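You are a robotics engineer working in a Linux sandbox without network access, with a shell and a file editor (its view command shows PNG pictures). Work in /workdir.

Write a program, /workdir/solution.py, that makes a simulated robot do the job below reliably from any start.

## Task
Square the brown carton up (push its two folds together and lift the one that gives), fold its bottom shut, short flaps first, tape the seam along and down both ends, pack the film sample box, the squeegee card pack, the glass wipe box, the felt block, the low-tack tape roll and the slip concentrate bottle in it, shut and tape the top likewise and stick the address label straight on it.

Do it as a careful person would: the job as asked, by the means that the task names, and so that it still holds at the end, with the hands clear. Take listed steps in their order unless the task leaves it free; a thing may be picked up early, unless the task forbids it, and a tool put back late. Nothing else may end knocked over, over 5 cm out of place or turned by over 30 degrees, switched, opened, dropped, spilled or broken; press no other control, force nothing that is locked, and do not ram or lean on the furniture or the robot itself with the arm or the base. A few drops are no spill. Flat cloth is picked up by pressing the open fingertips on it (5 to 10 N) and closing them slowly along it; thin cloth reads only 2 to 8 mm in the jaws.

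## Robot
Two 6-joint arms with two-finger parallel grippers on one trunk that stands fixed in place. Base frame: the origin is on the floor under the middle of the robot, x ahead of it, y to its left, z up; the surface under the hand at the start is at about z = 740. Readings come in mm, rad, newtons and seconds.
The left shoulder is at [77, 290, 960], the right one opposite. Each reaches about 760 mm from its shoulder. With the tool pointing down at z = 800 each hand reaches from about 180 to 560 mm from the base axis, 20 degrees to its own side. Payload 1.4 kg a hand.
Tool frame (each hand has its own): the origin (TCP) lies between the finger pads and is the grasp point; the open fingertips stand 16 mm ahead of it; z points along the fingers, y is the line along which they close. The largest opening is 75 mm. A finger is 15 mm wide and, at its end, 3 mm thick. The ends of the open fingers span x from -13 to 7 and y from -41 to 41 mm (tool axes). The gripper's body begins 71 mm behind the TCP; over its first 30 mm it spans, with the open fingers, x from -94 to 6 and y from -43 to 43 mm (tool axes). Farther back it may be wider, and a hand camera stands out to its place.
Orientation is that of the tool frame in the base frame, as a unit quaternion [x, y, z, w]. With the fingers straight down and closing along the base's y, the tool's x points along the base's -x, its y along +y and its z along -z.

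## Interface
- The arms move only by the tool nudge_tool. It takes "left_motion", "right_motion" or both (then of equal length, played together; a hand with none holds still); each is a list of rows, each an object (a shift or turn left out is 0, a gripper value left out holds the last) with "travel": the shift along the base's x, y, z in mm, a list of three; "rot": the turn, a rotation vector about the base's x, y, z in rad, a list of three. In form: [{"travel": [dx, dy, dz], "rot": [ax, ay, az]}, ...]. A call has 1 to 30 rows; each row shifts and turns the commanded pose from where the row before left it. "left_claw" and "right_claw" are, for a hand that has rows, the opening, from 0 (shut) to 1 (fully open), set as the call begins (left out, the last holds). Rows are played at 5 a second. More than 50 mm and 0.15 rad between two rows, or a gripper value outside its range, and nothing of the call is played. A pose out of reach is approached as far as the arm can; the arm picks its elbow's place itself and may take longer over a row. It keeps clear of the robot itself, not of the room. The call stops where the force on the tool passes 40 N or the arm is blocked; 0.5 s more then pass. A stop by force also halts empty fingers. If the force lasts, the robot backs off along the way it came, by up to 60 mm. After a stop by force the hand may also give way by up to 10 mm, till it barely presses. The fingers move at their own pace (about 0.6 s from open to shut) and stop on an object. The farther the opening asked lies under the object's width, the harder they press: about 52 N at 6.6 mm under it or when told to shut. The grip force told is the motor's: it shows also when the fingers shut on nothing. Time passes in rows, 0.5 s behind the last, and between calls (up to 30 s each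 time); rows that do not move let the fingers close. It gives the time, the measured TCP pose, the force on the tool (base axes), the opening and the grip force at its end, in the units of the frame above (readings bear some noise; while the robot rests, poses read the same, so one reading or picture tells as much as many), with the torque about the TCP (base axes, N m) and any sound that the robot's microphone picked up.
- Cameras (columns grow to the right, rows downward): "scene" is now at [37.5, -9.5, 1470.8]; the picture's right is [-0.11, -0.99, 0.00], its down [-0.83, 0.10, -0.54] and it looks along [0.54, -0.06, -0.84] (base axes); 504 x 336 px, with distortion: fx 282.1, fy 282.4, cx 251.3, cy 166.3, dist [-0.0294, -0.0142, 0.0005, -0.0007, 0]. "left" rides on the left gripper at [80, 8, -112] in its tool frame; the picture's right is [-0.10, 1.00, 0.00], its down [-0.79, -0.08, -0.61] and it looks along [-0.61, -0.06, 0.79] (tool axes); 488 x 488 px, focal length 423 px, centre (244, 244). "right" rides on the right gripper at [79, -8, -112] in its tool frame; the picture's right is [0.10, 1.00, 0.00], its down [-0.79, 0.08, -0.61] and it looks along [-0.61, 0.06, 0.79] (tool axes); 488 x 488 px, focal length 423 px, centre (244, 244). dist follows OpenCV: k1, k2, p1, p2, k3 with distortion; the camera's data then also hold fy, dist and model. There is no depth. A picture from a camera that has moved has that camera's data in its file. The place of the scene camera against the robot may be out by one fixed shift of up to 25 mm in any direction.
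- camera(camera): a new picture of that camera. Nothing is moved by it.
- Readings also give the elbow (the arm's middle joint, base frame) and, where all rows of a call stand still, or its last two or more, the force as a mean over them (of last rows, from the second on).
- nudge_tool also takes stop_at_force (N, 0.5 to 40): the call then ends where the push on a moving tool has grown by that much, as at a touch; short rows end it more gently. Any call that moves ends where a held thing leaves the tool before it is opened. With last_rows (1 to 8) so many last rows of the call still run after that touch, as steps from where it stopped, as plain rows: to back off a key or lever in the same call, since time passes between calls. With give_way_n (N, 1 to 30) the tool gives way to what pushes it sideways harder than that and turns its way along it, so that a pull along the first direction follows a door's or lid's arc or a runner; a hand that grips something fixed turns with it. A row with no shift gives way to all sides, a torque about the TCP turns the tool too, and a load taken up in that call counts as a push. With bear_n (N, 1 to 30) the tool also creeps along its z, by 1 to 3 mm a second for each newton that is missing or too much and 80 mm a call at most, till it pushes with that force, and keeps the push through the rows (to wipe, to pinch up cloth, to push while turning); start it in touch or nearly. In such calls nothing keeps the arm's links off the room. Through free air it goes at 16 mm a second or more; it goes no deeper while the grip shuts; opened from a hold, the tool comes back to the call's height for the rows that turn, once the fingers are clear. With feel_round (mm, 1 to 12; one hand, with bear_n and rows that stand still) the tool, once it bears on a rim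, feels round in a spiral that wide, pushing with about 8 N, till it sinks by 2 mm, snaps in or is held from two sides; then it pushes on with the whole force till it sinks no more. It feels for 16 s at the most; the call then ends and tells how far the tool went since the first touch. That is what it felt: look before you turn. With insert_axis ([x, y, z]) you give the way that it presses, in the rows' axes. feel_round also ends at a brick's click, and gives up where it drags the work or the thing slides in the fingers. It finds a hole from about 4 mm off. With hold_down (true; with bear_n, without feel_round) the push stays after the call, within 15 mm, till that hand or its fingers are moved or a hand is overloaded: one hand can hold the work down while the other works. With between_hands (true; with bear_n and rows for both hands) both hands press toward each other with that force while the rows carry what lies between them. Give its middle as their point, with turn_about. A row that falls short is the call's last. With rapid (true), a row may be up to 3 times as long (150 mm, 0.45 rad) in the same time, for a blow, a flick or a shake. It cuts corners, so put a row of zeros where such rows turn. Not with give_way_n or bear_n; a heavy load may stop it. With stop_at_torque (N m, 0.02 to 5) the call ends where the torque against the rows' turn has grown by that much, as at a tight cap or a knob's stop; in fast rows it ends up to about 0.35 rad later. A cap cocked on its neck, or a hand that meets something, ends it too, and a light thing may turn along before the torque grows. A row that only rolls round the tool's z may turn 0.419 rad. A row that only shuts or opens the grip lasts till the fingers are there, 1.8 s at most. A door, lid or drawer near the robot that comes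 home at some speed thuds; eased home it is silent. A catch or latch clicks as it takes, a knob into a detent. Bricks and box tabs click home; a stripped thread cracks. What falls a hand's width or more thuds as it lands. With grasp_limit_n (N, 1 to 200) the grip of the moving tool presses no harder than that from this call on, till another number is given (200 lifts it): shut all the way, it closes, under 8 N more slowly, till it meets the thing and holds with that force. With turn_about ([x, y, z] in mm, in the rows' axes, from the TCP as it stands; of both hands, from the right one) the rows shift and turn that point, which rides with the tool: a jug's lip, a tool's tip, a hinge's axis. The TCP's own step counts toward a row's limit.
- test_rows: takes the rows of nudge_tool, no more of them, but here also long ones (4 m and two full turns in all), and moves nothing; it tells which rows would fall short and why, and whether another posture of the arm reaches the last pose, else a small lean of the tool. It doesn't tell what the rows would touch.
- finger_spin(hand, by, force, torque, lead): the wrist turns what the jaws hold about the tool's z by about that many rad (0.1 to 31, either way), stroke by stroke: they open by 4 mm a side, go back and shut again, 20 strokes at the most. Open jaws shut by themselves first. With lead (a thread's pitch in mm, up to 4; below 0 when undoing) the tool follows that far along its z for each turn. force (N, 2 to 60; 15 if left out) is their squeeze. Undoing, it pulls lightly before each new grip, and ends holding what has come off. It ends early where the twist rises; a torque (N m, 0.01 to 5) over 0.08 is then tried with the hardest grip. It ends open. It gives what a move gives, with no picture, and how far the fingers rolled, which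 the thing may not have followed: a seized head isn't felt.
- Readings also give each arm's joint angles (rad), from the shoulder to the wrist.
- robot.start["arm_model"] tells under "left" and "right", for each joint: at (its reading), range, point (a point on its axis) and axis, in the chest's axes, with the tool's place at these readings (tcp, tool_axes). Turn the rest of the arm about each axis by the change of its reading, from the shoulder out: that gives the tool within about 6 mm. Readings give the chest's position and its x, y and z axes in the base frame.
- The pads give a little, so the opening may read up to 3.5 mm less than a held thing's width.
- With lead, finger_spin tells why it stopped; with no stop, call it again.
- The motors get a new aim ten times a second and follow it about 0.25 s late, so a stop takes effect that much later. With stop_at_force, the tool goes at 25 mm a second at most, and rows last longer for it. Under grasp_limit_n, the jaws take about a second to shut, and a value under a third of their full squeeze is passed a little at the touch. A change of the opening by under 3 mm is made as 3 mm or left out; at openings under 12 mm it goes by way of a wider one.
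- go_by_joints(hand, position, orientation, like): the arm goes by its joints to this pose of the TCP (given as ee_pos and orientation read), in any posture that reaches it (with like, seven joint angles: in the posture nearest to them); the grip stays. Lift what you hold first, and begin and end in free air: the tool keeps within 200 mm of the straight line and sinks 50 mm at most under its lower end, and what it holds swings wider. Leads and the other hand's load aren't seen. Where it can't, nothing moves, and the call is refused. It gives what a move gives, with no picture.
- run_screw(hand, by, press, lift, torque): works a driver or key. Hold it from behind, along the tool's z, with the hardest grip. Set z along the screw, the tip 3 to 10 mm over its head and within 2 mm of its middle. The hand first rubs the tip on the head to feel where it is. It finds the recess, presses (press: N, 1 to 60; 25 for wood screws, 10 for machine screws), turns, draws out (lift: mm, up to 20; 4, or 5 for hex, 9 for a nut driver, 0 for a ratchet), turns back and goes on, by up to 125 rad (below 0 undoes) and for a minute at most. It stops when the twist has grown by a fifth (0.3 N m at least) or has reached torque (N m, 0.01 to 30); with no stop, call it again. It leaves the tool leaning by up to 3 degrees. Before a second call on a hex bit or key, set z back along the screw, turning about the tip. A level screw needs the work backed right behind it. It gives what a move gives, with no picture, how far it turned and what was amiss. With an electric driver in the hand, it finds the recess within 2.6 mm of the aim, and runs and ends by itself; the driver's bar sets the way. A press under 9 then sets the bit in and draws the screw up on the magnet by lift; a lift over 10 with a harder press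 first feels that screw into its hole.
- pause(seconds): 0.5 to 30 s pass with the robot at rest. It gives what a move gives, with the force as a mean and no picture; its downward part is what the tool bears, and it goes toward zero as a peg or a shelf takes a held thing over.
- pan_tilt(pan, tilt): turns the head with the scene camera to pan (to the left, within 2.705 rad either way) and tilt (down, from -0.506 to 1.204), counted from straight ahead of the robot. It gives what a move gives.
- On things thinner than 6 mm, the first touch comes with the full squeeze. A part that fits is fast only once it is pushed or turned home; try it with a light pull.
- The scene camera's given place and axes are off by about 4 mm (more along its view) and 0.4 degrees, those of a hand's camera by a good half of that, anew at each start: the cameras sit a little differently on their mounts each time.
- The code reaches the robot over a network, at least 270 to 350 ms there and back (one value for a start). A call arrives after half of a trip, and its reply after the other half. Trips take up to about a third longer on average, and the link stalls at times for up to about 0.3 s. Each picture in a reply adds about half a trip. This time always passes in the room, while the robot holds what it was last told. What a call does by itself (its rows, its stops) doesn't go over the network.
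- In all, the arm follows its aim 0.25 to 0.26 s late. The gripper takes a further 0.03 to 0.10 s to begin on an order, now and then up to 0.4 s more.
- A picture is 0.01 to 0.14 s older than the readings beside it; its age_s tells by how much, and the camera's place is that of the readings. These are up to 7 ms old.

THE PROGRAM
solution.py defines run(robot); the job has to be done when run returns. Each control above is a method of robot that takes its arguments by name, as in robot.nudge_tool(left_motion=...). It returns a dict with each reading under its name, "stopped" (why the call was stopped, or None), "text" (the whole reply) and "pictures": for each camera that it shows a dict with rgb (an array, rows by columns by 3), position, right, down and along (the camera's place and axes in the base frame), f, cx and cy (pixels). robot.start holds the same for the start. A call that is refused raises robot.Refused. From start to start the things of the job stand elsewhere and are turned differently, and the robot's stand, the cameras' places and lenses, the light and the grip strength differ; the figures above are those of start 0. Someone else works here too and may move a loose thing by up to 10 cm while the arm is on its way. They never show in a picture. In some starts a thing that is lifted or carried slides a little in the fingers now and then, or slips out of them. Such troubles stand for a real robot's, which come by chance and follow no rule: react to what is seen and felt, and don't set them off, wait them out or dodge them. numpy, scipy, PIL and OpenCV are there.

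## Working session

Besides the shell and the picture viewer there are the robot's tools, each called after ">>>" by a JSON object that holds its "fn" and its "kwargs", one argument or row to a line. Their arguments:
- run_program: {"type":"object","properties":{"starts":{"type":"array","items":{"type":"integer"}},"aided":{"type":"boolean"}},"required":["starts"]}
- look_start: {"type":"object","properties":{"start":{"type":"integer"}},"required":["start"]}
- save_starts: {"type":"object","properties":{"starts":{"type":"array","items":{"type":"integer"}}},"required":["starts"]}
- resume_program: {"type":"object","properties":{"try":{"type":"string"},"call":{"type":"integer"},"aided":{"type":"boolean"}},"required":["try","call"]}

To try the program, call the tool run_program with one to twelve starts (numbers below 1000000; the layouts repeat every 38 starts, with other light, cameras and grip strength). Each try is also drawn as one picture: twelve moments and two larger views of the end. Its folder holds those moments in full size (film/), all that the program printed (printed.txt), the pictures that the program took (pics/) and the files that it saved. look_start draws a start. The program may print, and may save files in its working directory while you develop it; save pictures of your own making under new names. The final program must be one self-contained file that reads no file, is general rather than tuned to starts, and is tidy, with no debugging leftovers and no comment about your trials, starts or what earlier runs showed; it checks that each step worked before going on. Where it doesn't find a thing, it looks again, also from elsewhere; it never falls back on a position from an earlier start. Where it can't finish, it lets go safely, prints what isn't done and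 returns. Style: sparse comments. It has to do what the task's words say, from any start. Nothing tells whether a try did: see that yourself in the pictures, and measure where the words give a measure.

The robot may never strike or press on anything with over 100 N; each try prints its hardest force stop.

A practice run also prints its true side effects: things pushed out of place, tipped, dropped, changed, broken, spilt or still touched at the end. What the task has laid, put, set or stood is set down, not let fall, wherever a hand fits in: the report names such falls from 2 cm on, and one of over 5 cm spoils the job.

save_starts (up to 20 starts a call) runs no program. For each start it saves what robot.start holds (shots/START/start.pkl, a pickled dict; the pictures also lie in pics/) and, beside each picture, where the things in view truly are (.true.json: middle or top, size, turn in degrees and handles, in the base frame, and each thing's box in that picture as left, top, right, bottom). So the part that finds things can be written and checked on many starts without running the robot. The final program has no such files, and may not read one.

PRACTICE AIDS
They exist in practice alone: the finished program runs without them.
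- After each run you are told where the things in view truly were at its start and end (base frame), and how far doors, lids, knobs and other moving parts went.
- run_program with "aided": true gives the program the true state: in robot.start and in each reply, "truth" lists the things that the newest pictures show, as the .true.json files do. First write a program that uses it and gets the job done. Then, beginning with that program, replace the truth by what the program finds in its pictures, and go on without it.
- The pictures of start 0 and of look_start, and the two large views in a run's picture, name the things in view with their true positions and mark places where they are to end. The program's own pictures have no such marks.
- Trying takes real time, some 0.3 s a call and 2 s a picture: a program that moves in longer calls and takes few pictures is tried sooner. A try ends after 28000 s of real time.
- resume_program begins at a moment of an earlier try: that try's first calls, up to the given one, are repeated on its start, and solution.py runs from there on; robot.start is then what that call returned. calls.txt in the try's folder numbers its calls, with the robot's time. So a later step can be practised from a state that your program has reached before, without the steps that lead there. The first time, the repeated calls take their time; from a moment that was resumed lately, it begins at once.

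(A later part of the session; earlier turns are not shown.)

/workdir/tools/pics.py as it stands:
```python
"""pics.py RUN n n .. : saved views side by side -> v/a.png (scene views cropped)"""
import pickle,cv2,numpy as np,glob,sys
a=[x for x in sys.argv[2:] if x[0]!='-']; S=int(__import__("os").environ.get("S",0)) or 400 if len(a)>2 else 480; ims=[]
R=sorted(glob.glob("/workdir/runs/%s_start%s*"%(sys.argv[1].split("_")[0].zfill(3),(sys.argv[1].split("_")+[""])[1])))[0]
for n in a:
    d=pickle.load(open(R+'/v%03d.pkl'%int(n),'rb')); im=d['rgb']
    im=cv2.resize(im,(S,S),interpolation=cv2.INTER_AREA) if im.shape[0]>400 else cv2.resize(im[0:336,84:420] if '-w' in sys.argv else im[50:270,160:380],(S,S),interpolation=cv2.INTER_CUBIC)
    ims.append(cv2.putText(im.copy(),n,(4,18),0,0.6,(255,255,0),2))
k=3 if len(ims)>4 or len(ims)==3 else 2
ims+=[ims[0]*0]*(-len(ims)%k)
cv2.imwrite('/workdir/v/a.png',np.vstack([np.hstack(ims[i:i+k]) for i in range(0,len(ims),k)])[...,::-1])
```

```bash
cd /workdir && cat src/square.py src/turn.py
```

```text
# ---------------------------------------------------------------- squaring

def in_plane(lean, pitch):
    """Tool axes in the flat carton's frame: fingers leant towards its right fold, and pitched towards its top."""
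    return rot(EX, rad(pitch)) @ facing((math.sin(rad(lean)), 0, -math.cos(rad(lean))), -EY)


def lying_on(F, angle):
    return lying(*apply(F, (WIDTH / 2 * math.cos(rad(angle)), 0, 0))[:2], heading_of(F[:3, 0]), rad(angle))


def right_corner(angle):
    return vec(LENGTH / 2 + WIDTH * math.cos(rad(angle)), 0, BOARD + WIDTH * math.sin(rad(angle)))


def diagonal(angle):
    return unit(vec(-LENGTH / 2, 0, BOARD) - right_corner(angle))


def prop(pitch, lean, along=0.0):
    return pointed((-LENGTH / 2 - 2, along, 0), in_plane(lean, pitch))


def raiser(pitch, angle, along=0.0):
    R = in_plane(np.interp(angle, (18, 35, 65, 95), (-6, 2, 13, 22)), pitch)
    return pointed(right_corner(angle) + (np.interp(angle, (2, 25), (3, 7)), along, 0) + R[:, 2] * np.interp(angle, (2, 14, 50), (9.2, 10, 18)), R)


def fork(pitch, angle, along=0.0):
    half = rad(angle) / 2
    inward = vec(-math.cos(half), 0, -math.sin(half))
    depth = (15 - BOARD / math.cos(half) * math.cos(half) ** 2) / math.tan(half) - BOARD * math.sin(half)
    return pointed(right_corner(angle) + (0, along, 0) + depth * inward, in_plane(-np.clip(90 - angle / 2, 28, 58), pitch))


class Squaring:
    def ground(self, B):
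        """Frame on the table under the middle of the front wall, x to the right fold."""
        x = unit(B[:3, 0] * (1, 1, 0))
        middle = B[:3, 3] - x * WIDTH / 2 * math.cos(self.box.shear)
        return pose((middle[0], middle[1], TABLE), np.column_stack([x, np.cross(EZ, x), EZ]))

    def squaring_merit(self, F, skip=()):
        """How well the hands can square the carton on the frame F, and with what pitch each."""
        b, how = self.bot, dict(skip=['arm', 'table', 'carton', *skip], opening=0)
        left = max((b.merit('left', [F @ prop(p, 25), F @ prop(p, 40), shifted(F @ prop(p, 25), 50 * EZ)], **how) - 0.4 * abs(p - 8), p) for p in (8, 0, 16, 24))
        right = max((b.merit('right', [F @ raiser(p, a) for a in (2, 50, 95)] + [F @ fork(p, a) for a in (45, 90, 140)], **how) - 0.4 * abs(p - 8), p)
                    for p in (8, 16, 24, 32))
        return min(left[0], right[0]), left[1], right[1]

    def flat_spot(self, skip=()):
        """The place nearest to the flat carton's at which it can be squared well."""
        here = place_of(self.box.pose)
        others = self.besides('carton', *skip)
        places = [here] + [vec(x, y, rad(a)) for x in range(350, 511, 20) for y in range(-190, 51, 20) for a in (-90, -100, -80, -110, -70)]

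        def effort(x):
            return norm(x[:2] - here[:2]) + 150 * abs(wrap(x[2] - here[2]))
        best = (-1e3, here)
        for x in sorted(places, key=effort):
            toll = 0.03 * effort(x) + 6 * (effort(x) > 0)
            points = beads(lying(*x).solids(), 40)[:, :3]
            room = min(distances(points, others).min() - 15, self.on_table(points) + 50, 25) if effort(x) else 25
            F = self.ground(lying(*x).pose)
            if room - toll > best[0]:
                room = min(room, self.squaring_merit(F, skip)[0])
            if room - toll > best[0] + 1:
                with self.supposing(lying_on(F, 86), skip):
                    room = min(room, max((way[0] + 5 for way in self.pinches('bottom', self.tape_spot)), default=-100))
                best = max(best, (room - toll, x), key=rating)
        print('   flat spot', best[0], here, best[1]) #DEV
        return best[1]

    def flat_change(self, goal):
        change = goal - place_of(self.box.pose)
        return np.r_[change[:2], wrap(change[2])]

    def slide_flat(self, goal):
        """Slide and turn the flat carton with a fingertip of each hand on it."""
        b, here = self.bot, place_of(self.box.pose)
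        change = self.flat_change(goal)
        change *= min(1, rad(50) / (abs(change[2]) + 1e-6))
        path = [level(*(here + t * change), TABLE + 11) for t in np.linspace(0, 1, 7)]

        def options(h):
            for spot, lean, veer in itertools.product([(x, y, 0) for x in (-130, -70, 0, 70, 130) for y in (-85, 0, 85)], (20, 35, 50), (0, 20)):
                points = [apply(P, spot) for P in path]
                poses = [pointed(p, leaning(heading_of(p - (60, SIGN[h] * 300, 0)) + SIGN[h] * rad(-veer), rad(lean), math.pi)) for p in points]
                yield b.merit(h, poses[::3] + [shifted(poses[0], 40 * EZ)], 15, skip=['arm', 'table', 'carton'], opening=0) - 0.05 * lean, vec(*spot), poses

        def pairs():
            lefts, rights = ([o for o in options(h) if o[0] > -5] for h in SIDES)
            balls = [[b.arm[h].balls(np.array([b.posture(h, T) for T in o[2][::3]]), 0) for o in group] for h, group in zip(SIDES, (lefts, rights))]
            for (left, one), (right, two) in itertools.product(zip(lefts, balls[0]), zip(rights, balls[1])):
                if norm(left[1] - right[1]) > 135:
                    yield min(left[0], right[0], ball_gaps(one, two).min() - 35) - 0.02 * norm(left[1] + right[1]), left[2], right[2]
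        poses = dict(zip(SIDES, self.choose(pairs(), 'slide the carton', -10)))
        self.together(**{h: shifted(poses[h][0], 40 * EZ) for h in SIDES}, claw={'left': 0, 'right': 0})
        if self.stirred():
            return
        b.move(**{h: poses[h][0] for h in SIDES}, speed=50)
        b.move(press={h: -7 * EZ for h in SIDES}, least=3)
        b.move(**{h: poses[h][1:] for h in SIDES}, speed=50, rest=1)
        self.note('slid') #DEV
        b.move(press={h: np.zeros(3) for h in SIDES}, least=2)
        b.move(**{h: shifted(poses[h][-1], 40 * EZ) for h in SIDES}, speed=90)
        self.box = lying(*(here + change))
        self.retire()
        self.find_flat()

    def open_flat(self):
        """Push the two folds together and lift the right one, which gives."""
        b, box = self.bot, self.box
        F = self.ground(box.pose)
        _, low, high = self.squaring_merit(F)
        x = F[:3, 0]
        left, right = F @ prop(low, 25), F @ raiser(high, 2.2)
        self.together(left=shifted(left, 45 * EZ - 13 * x), right=shifted(right, 45 * EZ + 12 * x), claw={'left': 0, 'right': 0})
        if self.stirred():
            return
        b.move(left=shifted(left, 18 * EZ - 13 * x), right=shifted(right, 18 * EZ + 12 * x), speed=80)
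        b.settle(*SIDES)
        b.move(left=shifted(left, -13 * x), right=shifted(right, 12 * x), speed=40)
        b.move(left=left, right=right, speed=40)
        b.move(press={'left': 21 * x - 2 * EZ, 'right': -21 * x + 0.5 * EZ}, least=10)
        b.move(right=[F @ raiser(high, a) for a in (6, 12)], speed=10)
        self.note('lift') #DEV
        for angles, force in (((18, 25), 11), ((35, 45), 6), ((55, 65, 75), 4), ((85, 95), 3.5)):
            push = force * F[:3, :3] @ diagonal(angles[-1])
            stop = b.move(right=[F @ raiser(high, a) for a in angles], press={'right': push, 'left': -(push @ x) * x - 2 * EZ}, speed=45)
            self.note('arc') #DEV
            if stop or norm(b.error('right')) > 25:
                break
        back = [F @ raiser(high, a) for a in range(angles[-1], min(angles[-1], 45) - 1, -10)]
        b.move(right=back, press={h: np.zeros(3) for h in SIDES}, speed=70)
        b.move(left=shifted(left, 50 * EZ - 25 * x), right=shifted(back[-1], 45 * EZ + 35 * x), speed=80)
        self.resurvey([lying_on(F, shear) for shear in (43, 2.2, 20, 65)])

    def set_square(self, most):
        """Bend the walls past square, so far that they spring back to it."""
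        b, box = self.bot, self.box
        F, start = self.ground(box.pose), deg(box.shear)
        _, low, high = self.squaring_merit(F)
        x = F[:3, 0]
        left, right = F @ prop(low, 40), F @ fork(high, start)
        self.together(left=shifted(left, 30 * EZ - 20 * x), right=right @ pose((0, 0, -55)), claw={'left': 0, 'right': 30})
        if self.stirred():
            return
        b.move(left=shifted(left, 12 * EZ - 10 * x), right=right @ pose((0, 0, -25)), speed=60)
        b.settle(*SIDES)
        b.move(left=[shifted(left, -10 * x), left], right=[right @ pose((0, 0, -10)), right], speed=30)
        for angles in np.linspace(start, 100, 7)[1:].reshape(2, 3):
            push = 5 * F[:3, :3] @ diagonal(angles[-1])
            b.move(right=[F @ fork(high, a) for a in angles], press={'right': push - 7 * EZ * (angles[-1] > 99), 'left': -(push @ x) * x - 2 * EZ}, speed=45)
            self.note('fork') #DEV
        b.move(left=shifted(left, 12 * EZ - 35 * x), right=F @ fork(high, 104), press={'left': np.zeros(3), 'right': -10 * EZ - 1.5 * x}, speed=45)
        b.move(left=shifted(left, 70 * EZ - 130 * x), speed=120)
        self.note('alone') #DEV
        b.move(right=[F @ fork(high, a) for a in np.linspace(110, most, 5)], press={'right': -5.5 * EZ}, speed=45, rest=5)
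        self.note('most') #DEV
        b.move(right=[F @ fork(high, a) for a in np.linspace(most, 92, 6)[1:]], press={'right': -2 * EZ}, speed=50)
        b.move(right=[F @ fork(high, 86) @ pose((0, 0, z)) for z in (-5, -50)], press={'right': np.zeros(3)}, speed=50)
        self.resurvey([lying_on(F, shear) for shear in (86, 45, 65, 105)])


# ---------------------------------------------------------------- moving the carton

class Turning:
    def clasps(self, path, spot, axis):
        """Ways to hold the carton between two fingertips on a line through spot, along a path of poses."""
        b, box = self.bot, self.box
        half = (LENGTH * axis[0] + WIDTH * axis[1]) / 2 + BOARD
        marks = path[::max(1, (len(path) - 1) // 3)]
        rooms = [{'carton': [(T @ inv(box.pose) @ P, size) for P, size in box.solids()]} for T in marks]
        side = np.sign(sum(T[:3, :3] @ axis for T in marks) @ (-0.2, 1, 0))

        def tips(h, poses, lean, off, roll, gap):
            n = axis * side * SIGN[h]
            return [pointed(apply(T, spot + n * (half + gap)), leaning(heading_of(T[:3, :3] @ -n) + rad(off), rad(lean), rad(roll))) for T in poses]

        def options(h):
            for way in itertools.product((20, 35, 50, 65, 75), (0, -20, 20, -40, 40), range(-180, 180, 30)):
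                score = 25.0
                for T, room in zip(tips(h, marks, *way, 0), rooms):
                    score = min(score, b.merit(h, [T], skip=['arm', 'fingers'], opening=0, instead=room)) if score > 0 else score
                if score > 0:
                    score = min(score, b.merit(h, tips(h, [path[0], path[-1]], *way, 30), skip=['arm', 'carton'], opening=0) + 10)
                yield score - 0.04 * abs(way[1]) + 0.03 * way[0], way
        best = {h: max(options(h), key=rating) for h in SIDES}
        self.clasp_note = best #DEV
        return min(score for score, _ in best.values()), lambda h, poses, gap: tips(h, poses, *best[h][1], gap)

    def lead(self, path, tips, force, speed):
        b = self.bot

        def squeeze(T, f):
            inward = {h: unit(tips(h, [T], 0)[0][:3, 3] - tips(h, [T], 1)[0][:3, 3]) for h in SIDES}
            return {h: f * inward[h] for h in SIDES}
        self.together(**{h: tips(h, path[:1], 30)[0] for h in SIDES}, claw={'left': 0, 'right': 0})
        if self.stirred():
            return
        b.move(**{h: tips(h, path[:1], 12) for h in SIDES}, speed=60)
        b.settle(*SIDES)
        b.move(**{h: tips(h, path[:1], 2) for h in SIDES}, speed=25)
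        b.move(press=squeeze(path[0], force), least=8)
        self.note('clasped') #DEV
        done = 0
        for done in range(2, len(path), 2):
            part = path[done - 1:done + 1]
            stop = b.move(**{h: tips(h, part, 2) for h in SIDES}, press=squeeze(part[-1], force), speed=speed)
            self.tipnote() #DEV
            if stop or norm(b.error('left') - b.error('right')) > 30:
                break
        b.move(press=squeeze(path[done], 0), least=8)
        b.move(**{h: tips(h, [path[done]], 30) for h in SIDES}, speed=50)
        self.resurvey([self.box.moved(T) for T in (path[-1], path[0], path[done])])

    def tumble(self, veer):
        """Poses in which the carton is lifted by a pivot, swings over on it and is set down on a long wall; and that pivot."""
        B = self.box.pose
        ahead = B[:3, 1] * np.sign(B[:3, 1] @ (1, 0.5, 0))
        pivot, path = B[:3, 3] - 50 * ahead - 5 * EZ, []
        for angle, on, up in ((0, 0, 0), (10, 6, 20), (20, 12, 37), (30, 18, 50), (40, 24, 59), (55, 30, 66), (65, 55, 50), (75, 75, 28), (90, 85, 5)):
            T = turned(turned(B, np.cross(EZ, ahead), rad(angle), pivot), EZ, veer * min(angle / 55, 1), pivot)
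            path.append(shifted(T, on * rot(EZ, veer) @ ahead + up * EZ))
        return path, apply(inv(B), pivot)

    def lay_down(self):
        """Tip the carton, which stands on its top flaps, away from the robot onto a long wall."""
        for last in (False, True):
            ways = [(*self.clasps(path, pivot, EX), path) for path, pivot in map(self.tumble, (rad(-15), rad(-30)))]
            if last or max(way[0] for way in ways) > 6:
                break
            self.bring(vec(max(430, self.bounds[0, 0] + 115), -80, rad(122)))
        tips, path = self.choose(ways, 'lay the carton down', -4)
        self.lead(path, tips, 11.0, 35)

    def move_box(self, goal):
        """Slide the standing carton to another place between two fingertips."""
        B = self.box.pose
        path = [blend(B, goal, t) for t in np.linspace(0, 1, 5)]
        step = abs((goal[:3, 3] - B[:3, 3]) @ B[:3, :3])
        ways = [(*self.clasps(path, spot, axis), axis) for spot, axis in ((vec(0, 45, 0), EX), (vec(0, -45, 0), EX), (vec(0, 0, 0), EY))]
        tips, = self.choose([(score + 10 * (step @ axis) / (norm(step) + 1), tips) for score, tips, axis in ways], 'move the carton')
        self.lead(path, tips, 7.0, 40)
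```

```bash
cd /workdir && W=140 tools/lg 70_43 "CK plan" "CK trouble" | grep -v -E 'stock|poster|heard|INHAND' | awk 'length>0' | cut -c1-125 | sed -n '1,200p' | grep -E 'CK|clearing|choose|failed|>>|roll|survey|slid' | head -100
```

```text
CK plan the work 93s call +53
 clearing glass wipe box [246.4 182.4]
 choose put the glass wipe box down [24.3]
 clearing low-tack tape roll [413.1 93.2]
 choose put the low-tack tape roll down [22.8]
 clearing low-tack tape roll [413.1 93.2]
 choose put the low-tack tape roll down [27.9]
 clearing low-tack tape roll [413.1 93.2]
 choose put the low-tack tape roll down [27.9]
 clearing low-tack tape roll [413. 93.2]
 choose put the low-tack tape roll down [27.9]
 clearing low-tack tape roll [413.1 93.2]
 choose put the low-tack tape roll down [27.9]
 clearing low-tack tape roll [413.1 93.2]
 choose put the low-tack tape roll down [27.9]
 clearing low-tack tape roll [413.1 93.2]
 choose put the low-tack tape roll down [27.9]
 clearing low-tack tape roll [413.1 93.2]
 choose put the low-tack tape roll down [27.9]
 clearing low-tack tape roll [413. 93.1]
 choose put the low-tack tape roll down [27.9]
 clearing low-tack tape roll [413.1 93.2]
 choose put the low-tack tape roll down [27.9]
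 clearing low-tack tape roll [413.1 93.1]
 choose put the low-tack tape roll down [27.9]
 clearing low-tack tape roll [413.1 93.2]
 choose put the low-tack tape roll down [27.9]
 clearing low-tack tape roll [413.1 93.2]
 choose put the low-tack tape roll down [27.9]
 clearing low-tack tape roll [413.1 93.2]
 choose put the low-tack tape roll down [27.9]
 clearing low-tack tape roll [413.1 93.2]
 choose put the low-tack tape roll down [27.9]
 clearing low-tack tape roll [413.1 93.2]
 choose put the low-tack tape roll down [27.9]
 clearing low-tack tape roll [413.1 93.2]
 choose put the low-tack tape roll down [27.9]
 clearing low-tack tape roll [413.1 93.2]
 choose put the low-tack tape roll down [27.9]
 clearing low-tack tape roll [413.1 93.2]
 choose put the low-tack tape roll down [27.9]
 clearing low-tack tape roll [413.1 93.2]
 choose put the low-tack tape roll down [27.9]
 clearing low-tack tape roll [413.1 93.2]
 choose put the low-tack tape roll down [27.9]
 clearing low-tack tape roll [413.1 93.2]
 choose put the low-tack tape roll down [27.9]
 clearing low-tack tape roll [413.1 93.2]
 choose put the low-tack tape roll down [27.9]
CK make room 443s call +221
 choose slide the carton [14.0]
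survey v100 455s 0.91 1.00 34 at 349,-143,746 y-90 sh2
 slid 463s box 366,-158,746 yaw-104 z0.97,-0.25,0.00 sh2 | l e-29,7,0 F-4,0,10 r e-4,12,3 F-2,2,11 
survey v102 475s 0.94 1.00 56 at 378,-168,746 y-106 sh2
survey v103 494s 0.93 1.00 51 at 400,-98,746 y-106 sh2
survey v103 494s 0.34 0.74 -30 at 398,-118,815 y-103 sh75 | err [ -1 -20 69] r[0 0 3] sh73
 choose slide the carton [14.0]
survey v104 503s 0.92 1.00 38 at 400,-98,746 y-106 sh2
 slid 510s box 390,-149,746 yaw-111 z0.94,-0.35,0.00 sh2 | l e0,19,0 F0,3,9 r e2,13,3 F0,2,8 
survey v106 523s 0.94 1.00 55 at 393,-163,746 y-110 sh2
survey v107 546s 0.95 1.00 60 at 393,-155,746 y-112 sh1
survey v107 546s 0.95 1.00 60 at 393,-155,746 y-112 sh2
survey v107 546s 0.95 1.00 60 at 393,-155,746 y-112 sh1
survey v107 546s 0.94 1.00 59 at 392,-155,747 y-112 sh2
survey v108 550s 0.94 1.00 56 at 393,-155,746 y-112 sh1
survey v109 574s 0.95 1.00 60 at 390,-147,746 y-114 sh1
survey v109 574s 0.95 1.00 60 at 390,-146,746 y-114 sh2
survey v109 574s 0.95 1.00 60 at 390,-147,746 y-114 sh1
survey v109 574s 0.34 0.73 -23 at 414,-99,815 y-114 sh73 | err [24 47 69] r[0 0 0] sh72
survey v110 580s 0.95 1.00 56 at 390,-146,746 y-114 sh1
survey v111 606s 0.95 1.00 92 at 400,-138,784 y-114 sh32
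survey v111 606s 0.58 0.95 13 at 395,-144,746 y-114 sh2 | err [ -4 -7 -38] r[0 0 0] sh-31
survey v111 606s 0.95 1.00 92 at 400,-138,784 y-114 sh32
survey v112 611s 0.95 1.00 92 at 400,-138,784 y-114 sh32
 >> [627.6] stopped in row 4 (right hand): the held thing left the tool; the commanded pose is now the measured one
survey v113 640s 0.42 0.82 28 at 478,-22,818 y-110 sh87 | err [ 14 -71 35] r[0 0 0] sh56
survey v113 640s 0.29 0.66 -26 at 431,-42,785 y-110 sh33 | err [-33 -91 1] r[ 0 0 -1] sh2
survey v113 640s 0.30 0.77 -13 at 479,-21,813 y-109 sh68 | err [ 15 -70 30] r[0 0 1] sh37
survey v113 640s 0.32 0.86 -14 at 426,22,818 y-124 sh96 | err [-38 -26 34] r[ 0 0 -15] sh64
survey v114 646s 0.30 0.86 -15 at 426,24,817 y-125 sh96 | err [-65 -75 4] r[ 11 -6 -33] sh9
survey v114 646s 0.91 0.99 92 at 466,48,782 y-109 sh31 | err [-26 -51 -32] r[ 12 -4 -17] sh-57
survey v114 646s 0.23 0.94 -23 at 469,50,809 y-132 sh61 | err [-23 -49 -5] r[ 11 -6 -40] sh-26
survey v114 646s 0.45 0.82 16 at 478,-21,818 y-109 sh86 | err [ -14 -122 4] r[ 12 -4 -16] sh-1
survey v115 651s 0.91 1.00 79 at 466,48,782 y-109 sh31
survey v116 670s 0.93 1.00 84 at 453,35,792 y-109 sh41
survey v116 670s 0.53 0.90 3 at 447,21,746 y-108 sh2 | err [ -6 -14 -47] r[0 0 0] sh-40
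survey v116 670s 0.93 1.00 84 at 453,35,792 y-109 sh41
survey v116 670s 0.41 0.93 3 at 456,58,810 y-111 sh63 | err [ 4 22 17] r[ 0 0 -2] sh22
survey v117 675s 0.93 1.00 91 at 453,35,793 y-109 sh41
 >> [688.6] stopped in row 9 (right hand): the held thing left the tool; the commanded pose is now the measured one
survey v118 704s 0.89 0.99 74 at 444,41,818 y-109 sh88
survey v118 704s 0.72 0.98 44 at 454,61,815 y-109 sh73 | err [11 20 -3] r[0 0 0] sh-14
survey v118 704s 0.75 0.99 58 at 448,49,817 y-109 sh81 | err [ 5 8 -1] r[0 0 0] sh-6
survey v118 704s 0.89 0.99 74 at 444,41,818 y-109 sh88
CK square the carton up 704s call +349
 choose stand the carton up [8.7, 'left', 25, 45, -40]
survey v119 720s 0.88 0.99 79 at 444,40,818 y-109 sh88
survey v120 741s 0.94 0.98 99 at 423,-83,866 y-42 sh83
survey v120 741s 0.19 0.49 -18 at 449,32,818 y-99 sh94 | err [ 28 116 -48] r[ 31 -88 -45] sh12
CK stand it bottom up 741s call +362
```

```bash
cd /workdir && W=150 tools/lg 70_43 "clearing low-tack" "clearing low-tack tape roll .413. " | grep -v -E 'stock|poster' | head -8;  W=150 tools/lg 70_43 "survey v106" "CK square" | grep -v -E 'stock|poster|survey' ; python3 tools/pics.py 70_43 31 34
```

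```text
 clearing low-tack tape roll [413.1 93.2]
 choose put the low-tack tape roll down [22.8]
 confirm v31 0.97 0.65 [414. 94. 750.]
 clearing low-tack tape roll [413.1 93.2]
 choose put the low-tack tape roll down [27.9]
 confirm v34 0.97 0.65 [413. 94. 750.]
 clearing low-tack tape roll [413.1 93.2]
 choose put the low-tack tape roll down [27.9]
 lift 536s box 390,-161,759 yaw-111 z0.93,-0.36,-0.00 sh2 | l e3,-1,0 F7,18,-2 r e1,-6,2 F-8,-21,1 
 arc 537s box 390,-159,773 yaw-111 z0.93,-0.36,-0.00 sh2 | l e4,-2,1 F3,9,0 r e-2,-7,1 F-4,-12,3 
 arc 540s box 390,-152,792 yaw-112 z0.93,-0.38,0.00 sh2 | l e5,-1,1 F2,5,0 r e-12,-20,1 F-3,-10,1 
 arc 542s box 390,-137,821 yaw-114 z0.91,-0.41,-0.00 sh2 | l e7,3,1 F2,3,1 r e-34,-51,20 F-5,-14,5 
 lift 564s box 391,-152,759 yaw-112 z0.92,-0.38,0.00 sh2 | l e1,1,0 F8,18,-2 r e6,-6,3 F-8,-21,0 
 arc 565s box 390,-149,773 yaw-113 z0.92,-0.39,0.00 sh2 | l e2,1,1 F4,9,0 r e2,-7,2 F-4,-11,3 
 arc 567s box 388,-142,792 yaw-114 z0.91,-0.41,-0.00 sh2 | l e3,2,1 F3,5,0 r e-11,-18,1 F-3,-9,1 
 arc 570s box 387,-129,820 yaw-116 z0.90,-0.44,0.00 sh2 | l e3,3,1 F2,3,1 r e-35,-51,19 F-5,-14,4 
 flat spot 17.74774186387998 [ 390.5 -147.1 -2. ] [ 390.5 -147.1 -2. ]
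 lift 594s box 390,-144,759 yaw-114 z0.91,-0.41,0.01 sh12 | l e3,0,1 F9,18,-2 r e1,-4,2 F-9,-20,1 
 arc 595s box 392,-140,773 yaw-114 z0.91,-0.41,-0.00 sh24 | l e3,0,1 F5,9,-1 r e3,-2,2 F-4,-10,3 
 arc 597s box 397,-129,792 yaw-114 z0.91,-0.41,0.00 sh40 | l e4,0,2 F3,4,0 r e1,-6,1 F-3,-6,3 
 arc 600s box 409,-101,813 yaw-114 z0.91,-0.41,0.00 sh69 | l e4,0,1 F2,2,0 r e-1,-9,8 F-1,-4,5 
 arc 602s box 420,-78,819 yaw-114 z0.91,-0.41,-0.00 sh89 | l e4,1,1 F2,2,0 r e-1,-8,14 F-1,-3,7 
 fork 621s box 407,-116,813 yaw-112 z0.92,-0.38,0.00 sh46 | l e4,3,5 F3,5,2 r e1,-12,-2 F-7,-13,7 
 fork 624s box 429,-73,816 yaw-112 z0.93,-0.37,0.00 sh78 | l e13,19,5 F4,8,5 r e0,-18,-2 F-6,-13,18 
 !! margin left -0.34 [0.11, 1.44, 0.24, 1.62, 0.87, -0.45]
 >> [627.6] stopped in row 4 (right hand): the held thing left the tool; the commanded pose is now the measured one
 alone 629s box 433,-12,802 yaw-111 z0.93,-0.36,0.00 sh38 | l e-4,1,-14 F2,-1,-3 r e-12,-9,-18 F-1,-2,7 
 most 633s box 461,53,786 yaw-109 z0.94,-0.33,0.00 sh35 | l e-7,4,-16 F2,-1,-4 r e-13,-18,-8 F-2,-4,9 
 !! margin left -0.34 [0.11, 1.44, 0.24, 1.62, 0.87, -0.45]
 rebase left [-7.2 -2.7 -7.8]
 rebase right [ 9. 3.7 15.8]
 lift 665s box 468,62,853 yaw-99 z0.98,-0.16,-0.08 sh84 Lt2 | l e-36,-42,9 F4,12,0 r e62,68,60 F-2,-12,0 
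 arc 667s box 457,65,851 yaw-106 z0.96,-0.29,-0.07 sh80 | l e-35,-43,3 F1,1,-1 r e32,67,36 F-2,-2,3 
 !! margin left -0.17 [-0.04, 1.51, 0.24, 1.6, 0.88, -0.52]
 !! margin left -0.17 [-0.04, 1.52, 0.24, 1.6, 0.88, -0.52]
 fork 685s box 461,71,814 yaw-109 z0.94,-0.33,0.03 sh68 | l e1,7,0 F4,6,3 r e1,1,0 F-3,-6,4 
 >> [688.6] stopped in row 9 (right hand): the held thing left the tool; the commanded pose is now the measured one
 fork 690s box 476,110,818 yaw-109 z0.95,-0.32,0.00 sh101 | l e2,7,0 F2,6,4 r e6,7,4 F1,-1,8 
 !! margin left -0.22 [-0.06, 1.55, 0.24, 1.59, 0.87, -0.55]
 !! margin left -0.67 [-0.22, 1.45, 0.24, 1.8, 0.92, -0.74]
 alone 694s box 479,114,816 yaw-109 z0.94,-0.33,0.00 sh105 | l e-5,-1,-29 F2,0,-1 r e5,8,3 F1,1,8 
 most 698s box 488,146,796 yaw-110 z0.94,-0.34,-0.00 sh135 | l e1,0,-13 F1,1,2 r e0,-3,10 F-3,-3,10 
CK square the carton up 704s call +349
```

View /workdir/v/a.png

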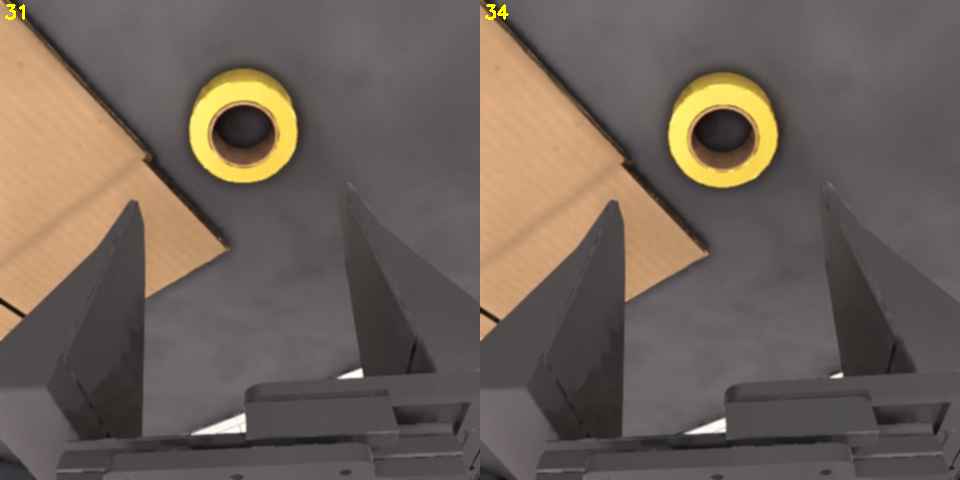

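```bash
cd /workdir && W=150 tools/lg 70_43 "CK stand it" "CK trouble" | grep -v -E 'stock|poster|INHAND|press' | cut -c1-130; echo ======; grep -B12 'no free way' runs/070_start44/log.txt | head -14 | cut -c1-150
```

```text
CK stand it bottom up 741s call +362
survey v121 747s 0.93 0.98 103 at 423,-83,866 y-42 sh83 | err [ 5 -4 0] r[0 0 1] sh-5
CK shut bottom 747s call +364
 choose fold a short bottom flap [-0.7, 'right', 0, 200, 30]
survey v122 753s 0.94 0.99 86 at 422,-83,866 y-42 sh82
survey v123 773s 0.88 0.98 94 at 432,-92,866 y-43 sh87 Bb-5/? Rb52/53
CK shut bottom 773s call +376
 choose set the right bottom flap [1.7, 'right', -20]
survey v124 779s 0.91 0.98 91 at 432,-92,866 y-43 sh87 Bb-5/-5 Rb52/53
 level 784s box 426,-89,866 yaw-43 sh88 Bb-5 Rb114 | l e-3,-4,-4 F0,0,-4 r e-9,-1,-20 F2,1,2 
 deep 786s box 426,-89,866 yaw-43 sh87 Bb-5 Rb130 | l e-3,-4,-4 F0,0,-4 r e-12,-4,-5 F-1,-1,7 
 squeezed 788s box 418,-90,871 yaw-41 z-0.02,0.03,-1.00 sh93 Bb-5 Fb2 Rb157 Ft2 | l e-3,-4,-4 F0,0,-4 r e-13,-5,-5 F-1,-1,5 
 rebase right [-3.6 2.7 -4.3]
survey v125 811s 0.86 0.98 95 at 434,-100,866 y-41 sh89 Bb-5/? Rb94/95
CK shut bottom 811s call +388
 choose fold a short bottom flap [9.5, 'right', 0, 160, -30]
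survey v126 817s 0.92 0.98 65 at 434,-101,865 y-41 sh89 | err [ 3 -1 0] r[ 0 0 -1] sh0 Bb-5/-5 Rb94/95
survey v127 842s 0.82 0.97 108 at 433,-97,866 y-41 sh88 Bb-5/? Lb60/? Rb93/95
CK shut bottom 842s call +402
 choose fold the long bottom flaps [7.9, -45, -20, 90, 32, -20, 45, -90]
survey v128 850s 0.77 0.96 52 at 434,-97,866 y-41 sh88 Bb-5/-5 Lb60/55 Rb93/95
 pinned 857s box 427,-93,866 yaw-41 sh89 Bb-5 Lb95 Rb95 | l e-4,3,-4 F-1,0,3 r e2,-3,-3 F3,1,0 
survey v129 869s 0.84 0.98 45 at 428,-100,866 y-42 sh90 Fb90/90 Bb-5/-5 Lb90/90 Rb93/96
 choose fold the long bottom flaps [-0.6, -45, 160, 90, 85, 0, 55, 180]
 pinned 881s box 425,-95,866 yaw-43 sh91 Bb-5 Fb90 Lb90 Rb96 Bt3 | l e3,1,5 F1,-1,6 r e-4,-6,-11 F5,1,5 
survey v130 884s 0.76 0.98 54 at 424,-106,866 y-44 sh87 | err [4 1 0] r[0 0 1] sh-3 Fb90/90 Bb-5/-5 Lb90/90 Rb93/95
 choose fold the long bottom flaps [0.2, -70, 160, 90]
survey v131 922s 0.82 0.95 111 at 432,-103,866 y-42 sh89 Fb48/51 Bb47/? Lb90/? Rb93/95
CK shut bottom 922s call +437
 confirm v132 0.84 0.98 [ 386. -494. 769.]
 gun gripped w21.8 935s box 427,-100,866 yaw-41 sh88 Fb51 Rb95 | l e0,-3,0 F0,0,-1 
 choose turn the tape gun [18.9, 35, -50, -30]
 confirm v133 0.91 0.95 [ 342. -540. 769.]
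 gun gripped w21.8 963s nobox | 
CK gun bottom 964s call +465
survey v134 973s 0.91 0.99 68 at 431,-102,866 y-42 sh90 Fb48/51 Bb47/48 Lb90/87 Rb93/95
 seam held 982s box 423,-98,866 yaw-42 sh90 Bb90 Fb90 Lb90 Rb95 | l e-7,6,4 F-2,2,18 r e3,-1,-3 F0,0,-1 
survey v135 982s 0.86 0.99 62 at 427,-103,866 y-41 sh88 Fb90/90 Bb90/90 Lb90/90 Rb90/?
 gun held v136 w 21.8
CK held 982s call +476
 roll (-125.5, -58.0) [-126. 0. -59.] F [-0. 0. -0.] box 424,-98,866 yaw-42
 roll (-125.5, -58.0) [-125. -1. -58.] F [-6. -0. -0.] box 424,-98,866 yaw-42
 >> [991.5] heard: rip
 roll (-125.5, -25) [-125. -1. -26.] F [-5. -0. -1.] box 423,-98,866 yaw-42
 >> [994.3] heard: rip
 roll (-125.5, -9) [-125. 0. -9.] F [-4. -1. -2.] box 423,-98,866 yaw-42
 roll (-125.5, -9) [-128. -0. -9.] F [-0. 0. -0.] box 424,-98,866 yaw-42
 roll (-103, 15) [-103. -0. 14.] F [-0. 0. 1.] box 424,-98,866 yaw-42
 >> [1003.0] heard: rip
 roll (-102, 12) [-104. -0. 12.] F [-0. 0. 5.] box 424,-98,866 yaw-42
 >> [1006.5] heard: rip
 roll (-85, 12) [-85. 0. 13.] F [-0. 0. 7.] box 424,-98,866 yaw-42
 >> [1009.4] heard: rip
 >> [1010.6] heard: rip
 roll (-45, 12) [-46. 0. 13.] F [-1. 2. 9.] box 424,-98,866 yaw-42
 >> [1013.4] heard: rip
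 >> [1014.6] heard: rip
 roll (8, 12) [ 4. 1. 15.] F [-1. 3. 12.] box 424,-98,866 yaw-42
 >> [1026.5] heard: rip, rip
 >> [1027.7] heard: rip
 roll (60, 12) [60. 2. 15.] F [-1. -2. 6.] box 424,-98,866 yaw-42
 >> [1031.8] heard: rip
 >> [1033.0] heard: rip
 roll (102, 12) [100. -0. 14.] F [-2. -3. 4.] box 424,-98,866 yaw-42
 choose hold the carton [22.7, -60, 150, 55, 180]
 >> [1042.4] stopped in row 4 (left hand): the arm was blocked (hand on something outside); the commanded pose is now the measured
CK side 1042s call +506
 roll (103, 12) [105. -1. 15.] F [ 0. -1. -0.] box 424,-98,866 yaw-42
 >> [1048.2] the left forearm leant on something, up to 9 N
 >> [1050.0] the left forearm leant on something, up to 12 N
 roll (127.5, -10) [128. 1. -12.] F [1. 1. 1.] box 425,-99,866 yaw-42
 roll (125.5, -10) [94. 15. -6.] F [ 1. -0. -0.] box 447,-123,866 yaw-4
fold and tape the bottom: the roller has left its track
CK trouble 1052s call +512
======
survey v49 452s 0.66 0.96 28 at 421,-92,866 y-44 sh85 | err [3 3 0] r[0 0 0] sh-3 Fb90/90 Bb-5/-5 Lb90/90 Rb95/97
   choose fold the long bottom flaps [0.2, -15, 200, -90]
   press 463s box 427,-97,866 yaw-45 sh88 Bb13 Fb90 Lb90 Rb97 | l e-4,0,2 F-4,2,10 r e1,0,-3 F2,2,8 
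   press 465s box 427,-97,866 yaw-45 sh88 Bb35 Fb90 Lb90 Rb97 | l e-4,0,1 F-4,2,10 r e0,0,-4 F1,1,7 
   press 466s box 427,-96,866 yaw-45 sh88 Bb65 Fb90 Lb90 Rb97 | l e-4,0,2 F-4,2,10 r e-4,-3,-16 F1,0,6 
   press 468s box 427,-96,866 yaw-45 sh88 Bb81 Fb90 Lb90 Rb97 | l e-4,0,2 F-4,2,10 r e2,2,1 F1,1,7 
   rebase left [3.7 3.1 4.1]
survey v50 495s 0.85 0.95 110 at 426,-89,866 y-43 sh88 | err [0 1 0] r[0 0 0] sh0 Fb51/52 Bb45/? Lb90/? Rb95/97
CK shut bottom 495s call +198 cpu 75
   confirm v51 0.82 0.97 [ 355. -369.  769.]
   gun gripped w21.8 509s box 434,-92,866 yaw-44 sh88 Fb52 Lb88 Rb97 | l e-4,-3,-4 F0,0,-3 r e0,0,0 F0,0,-4 
   choose turn the tape gun [17.8, 45, -50, -60]
fold and tape the bottom: no free way for the right arm
```

```bash
cd /workdir && ls runs/070_start43 | grep -v '^v[0-9]' | tr '\n' ' ' | cut -c1-1500; echo; sed -n '500,513p' runs/070_start43/calls.txt | cut -c1-260; cat src/room.py | sed -n 1,129p
```

```text
calls.txt ck_1042.4_0.613_286.9_side.pkl ck_1052.5_0.606_258.2_trouble.pkl ck_1084.4_-0.815_207.0_shut-bottom.pkl ck_1137.8_-0.813_205.9_shut-bottom.pkl ck_1176.4_-0.813_203.7_shut-bottom.pkl ck_1213.9_-0.813_207.3_shut-bottom.pkl ck_1252.4_-0.813_206.0_shut-bottom.pkl ck_1288.7_-0.815_206.5_shut-bottom.pkl ck_1351.1_-0.815_204.7_shut-bottom.pkl ck_1389.8_-0.817_204.2_shut-bottom.pkl ck_1428.5_-0.819_206.8_shut-bottom.pkl ck_1466.4_-0.820_206.2_shut-bottom.pkl ck_1505.7_-0.820_209.7_shut-bottom.pkl ck_1568.8_-0.798_205.2_shut-bottom.pkl ck_1605.3_-0.796_205.0_shut-bottom.pkl ck_1643.7_-0.798_205.4_shut-bottom.pkl ck_1677.5_-0.798_491.5_trouble.pkl ck_1685.2_-0.780_206.5_shut-bottom.pkl ck_1753.1_-0.810_204.9_shut-bottom.pkl ck_1789.7_-0.812_204.8_shut-bottom.pkl ck_1851.4_-0.815_206.9_shut-bottom.pkl ck_1889.8_-0.820_204.4_shut-bottom.pkl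 ck_1953.9_-0.813_204.7_shut-bottom.pkl ck_1967.6_-0.813_296.2_gun-bottom.pkl ck_1983.0_0.834_614.3_held.pkl ck_2039.2_0.435_268.1_side.pkl ck_2046.8_0.433_224.3_trouble.pkl ck_2076.9_-0.812_207.4_shut-bottom.pkl ck_2119.1_0.888_297.2_gun-bottom.pkl ck_2136.5_0.834_611.4_held.pkl ck_2193.9_0.419_282.0_side.pkl ck_2205.8_0.419_243.9_down.pkl ck_2244.3_-0.813_209.9_trouble.pkl ck_442.9_-0.817_205.9_make-room.pkl ck_704.2_-0.218_392.6_square-the-carton-up.pkl ck_741.1_0.620_202.8_stand-it-bottom-up.pkl ck_747.2_-0.808_203.0_shut-bottom.pkl ck_773.2_-0.810_203.6_shut-bottom.pkl ck_810.8_-0.810_202.7_shut-bottom.pkl ck_842.1_-0.810_206.7_shut-bott

500 1026.5 s nudge_tool
501 1027.7 s nudge_tool
502 1031.8 s nudge_tool
503 1033.0 s nudge_tool
504 1038.5 s nudge_tool
505 1040.3 s nudge_tool
506 1042.4 s nudge_tool
507 1043.8 s nudge_tool
508 1044.8 s nudge_tool
509 1048.2 s nudge_tool
510 1050.0 s nudge_tool
511 1051.0 s nudge_tool
512 1052.5 s nudge_tool
513 1054.1 s nudge_tool


# ---------------------------------------------------------------- keeping clear

BODY = [(pose((-30, 0, 700)), vec(200, 410, 170)), (pose((0, 0, 1200)), vec(45, 45, 400))] + [(pose((70, y, 940)), vec(58, 58, 80)) for y in (300, -300)]
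REACH = vec(450, 450, 350, 220, 190, 110)


def block(T, low, high):
    """A solid box given by two corners in the frame T."""
    low, high = np.asarray(low, float), np.asarray(high, float)
    return T @ pose((low + high) / 2), abs(high - low) / 2


def beads(solids, size):
    """Balls that fill the solids: rows of x, y, z, radius."""
    out = []
    for T, half in solids:
        n = np.maximum(1, np.round(2 * half / size)).astype(int)
        cells = np.stack(np.meshgrid(*[(2 * np.arange(k) + 1) / k - 1 for k in n]), -1).reshape(-1, 3) * half
        out += [np.c_[apply(T, cells), np.full(len(cells), 0.8 * norm(half / n))]]
    return np.concatenate(out)


def hand_balls(side, opening, fingers=True):
    w, c = opening / 2, 8 * SIGN[side]
    balls = [(-44, 0, -135, 32), (-44, 0, -105, 33), (5, c, -122, 11), (30, c, -120, 11), (55, c, -118, 11), (86, c, -118, 19)]
    for s in (-1, 1):
        balls += [(x, 24 * s, -72, 25) for x in (-72, -44, -16)] + [(x, s * (w + 12), -52, 17) for x in (-72, -40, -8)]
        balls += [(-8, s * (w + 6), -27, 15), (-32, s * (w + 4), -31, 11), (-6, s * (w + 1), -6, 10), (0, s * w, 10, 6)] * fingers
    return np.array(balls, float)


def arm_balls(side, Q, tool):
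    """Centres and radii of the balls that stand for an arm, for many postures at once."""
    s = SIGN[side]
    q = np.atleast_2d(Q).T[..., None]
    r = np.cos(q[0]) * EX - s * np.sin(q[0]) * EY
    t = s * np.sin(q[0]) * EX + np.cos(q[0]) * EY

    def along(a):
        return r * np.sin(a) + EZ * np.cos(a)
    shoulder = vec(60, s * 300, 960) + 20 * r
    elbow = shoulder + UPPER * along(q[1])
    knee = elbow + 60 * along(q[1] + q[2] - math.pi / 2)
    wrist = elbow + FORE * along(q[1] + q[2] - FORE_BEND)
    a, yaw, roll = q[1] + q[2] + q[3], s * (q[4] - math.pi / 2), -s * q[5]
    link, back = along(a), along(a - math.pi / 2)
    palm = wrist + WRIST * link
    across, z = t * np.cos(yaw) - link * np.sin(yaw), link * np.cos(yaw) + t * np.sin(yaw)
    axes = np.stack([across * np.sin(roll) - back * np.cos(roll), across * np.cos(roll) + back * np.sin(roll), z], 1)
    links = [(shoulder + (elbow - shoulder) * k, 42) for k in (0.5, 0.75)] + [(elbow, 48), (knee, 42)]
    links += [(knee + (wrist - knee) * k, 33) for k in (0.2, 0.4, 0.6, 0.8, 1)]
    links += [((wrist + palm) / 2, 33), (palm, 35), (palm + 45 * back, 32), (palm + 72 * back, 33)]
    centres = np.concatenate([np.stack([p for p, _ in links], 1), palm[:, None] + (tool[:, :3] + TOOL) @ axes], 1)
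    return centres, np.r_[[k for _, k in links], tool[:, 3]]


def distances(points, solids):
    """Distance of each point from the nearest solid (negative inside)."""
    best = np.full(points.shape[:-1], 1e3)
    for T, half in solids:
        d = abs((points - T[:3, 3]) @ T[:3, :3]) - half
        best = np.minimum(best, np.sqrt((np.maximum(d, 0) ** 2).sum(-1)) + np.minimum(d.max(-1), 0))
    return best


def ball_gaps(first, second):
    (a, ra), (b, rb) = first, second
    d = (a * a).sum(-1)[:, :, None] + (b * b).sum(-1)[:, None] - 2 * a @ b.transpose(0, 2, 1)
    return (np.sqrt(np.maximum(d, 0)) - ra[:, None] - rb).min((1, 2))


def line(a, b, step=18.0):
    return np.linspace(a, b, 2 + int(norm((b - a) * REACH) / step))


def find_way(start, goal, free):
    """Joint-space corners of a path from start to goal on which free() holds, or None."""
    def joins(a, b):
        return free(line(a, b)).all()
    if joins(start, goal):
        return [start, goal]
    rng = np.random.default_rng(1)
    trees = [([start], [-1]), ([goal], [-1])]

    def grow(tree, target):
        nodes, parents = tree
        k = int(np.argmin((((np.array(nodes) - target) * REACH) ** 2).sum(1)))
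        steps = line(nodes[k], target)[:40]
        good = int(np.argmin(np.r_[free(steps), False])) - 1
        if good < 1:
            return False
        for i in [*range(6, good, 6), good]:
            nodes.append(steps[i])
            parents.append(k)
            k = len(nodes) - 1
        return np.allclose(nodes[-1], target)

    def branch(tree):
        k, out = len(tree[0]) - 1, []
        while k >= 0:
            out.append(tree[0][k])
            k = tree[1][k]
        return out
    for n in range(900):
        spread = 0.3 + n / 400
        target = start + (goal - start) * rng.random() + rng.normal(size=6) * spread
        size = len(trees[n % 2][0])
        grow(trees[n % 2], np.clip(target, LOW + 0.1, HIGH - 0.1))
        if len(trees[n % 2][0]) > size and grow(trees[1 - n % 2], trees[n % 2][0][-1]):
            path = branch(trees[0])[::-1] + branch(trees[1])[1:]
            break
    else:
        return None
    for _ in range(60):
        if len(path) < 3:
            break
        i, j = sorted(rng.choice(len(path) - 1, 2, replace=False))
        a, b = (path[k] + (path[k + 1] - path[k]) * rng.random() for k in (i, j))
        if joins(a, b):
            path = path[:i + 1] + [a, b] + path[j + 1:]
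    k = 0
    while k + 2 < len(path):
        if joins(path[k], path[k + 2]):
            del path[k + 1]
        else:
            k += 1
    return path
```

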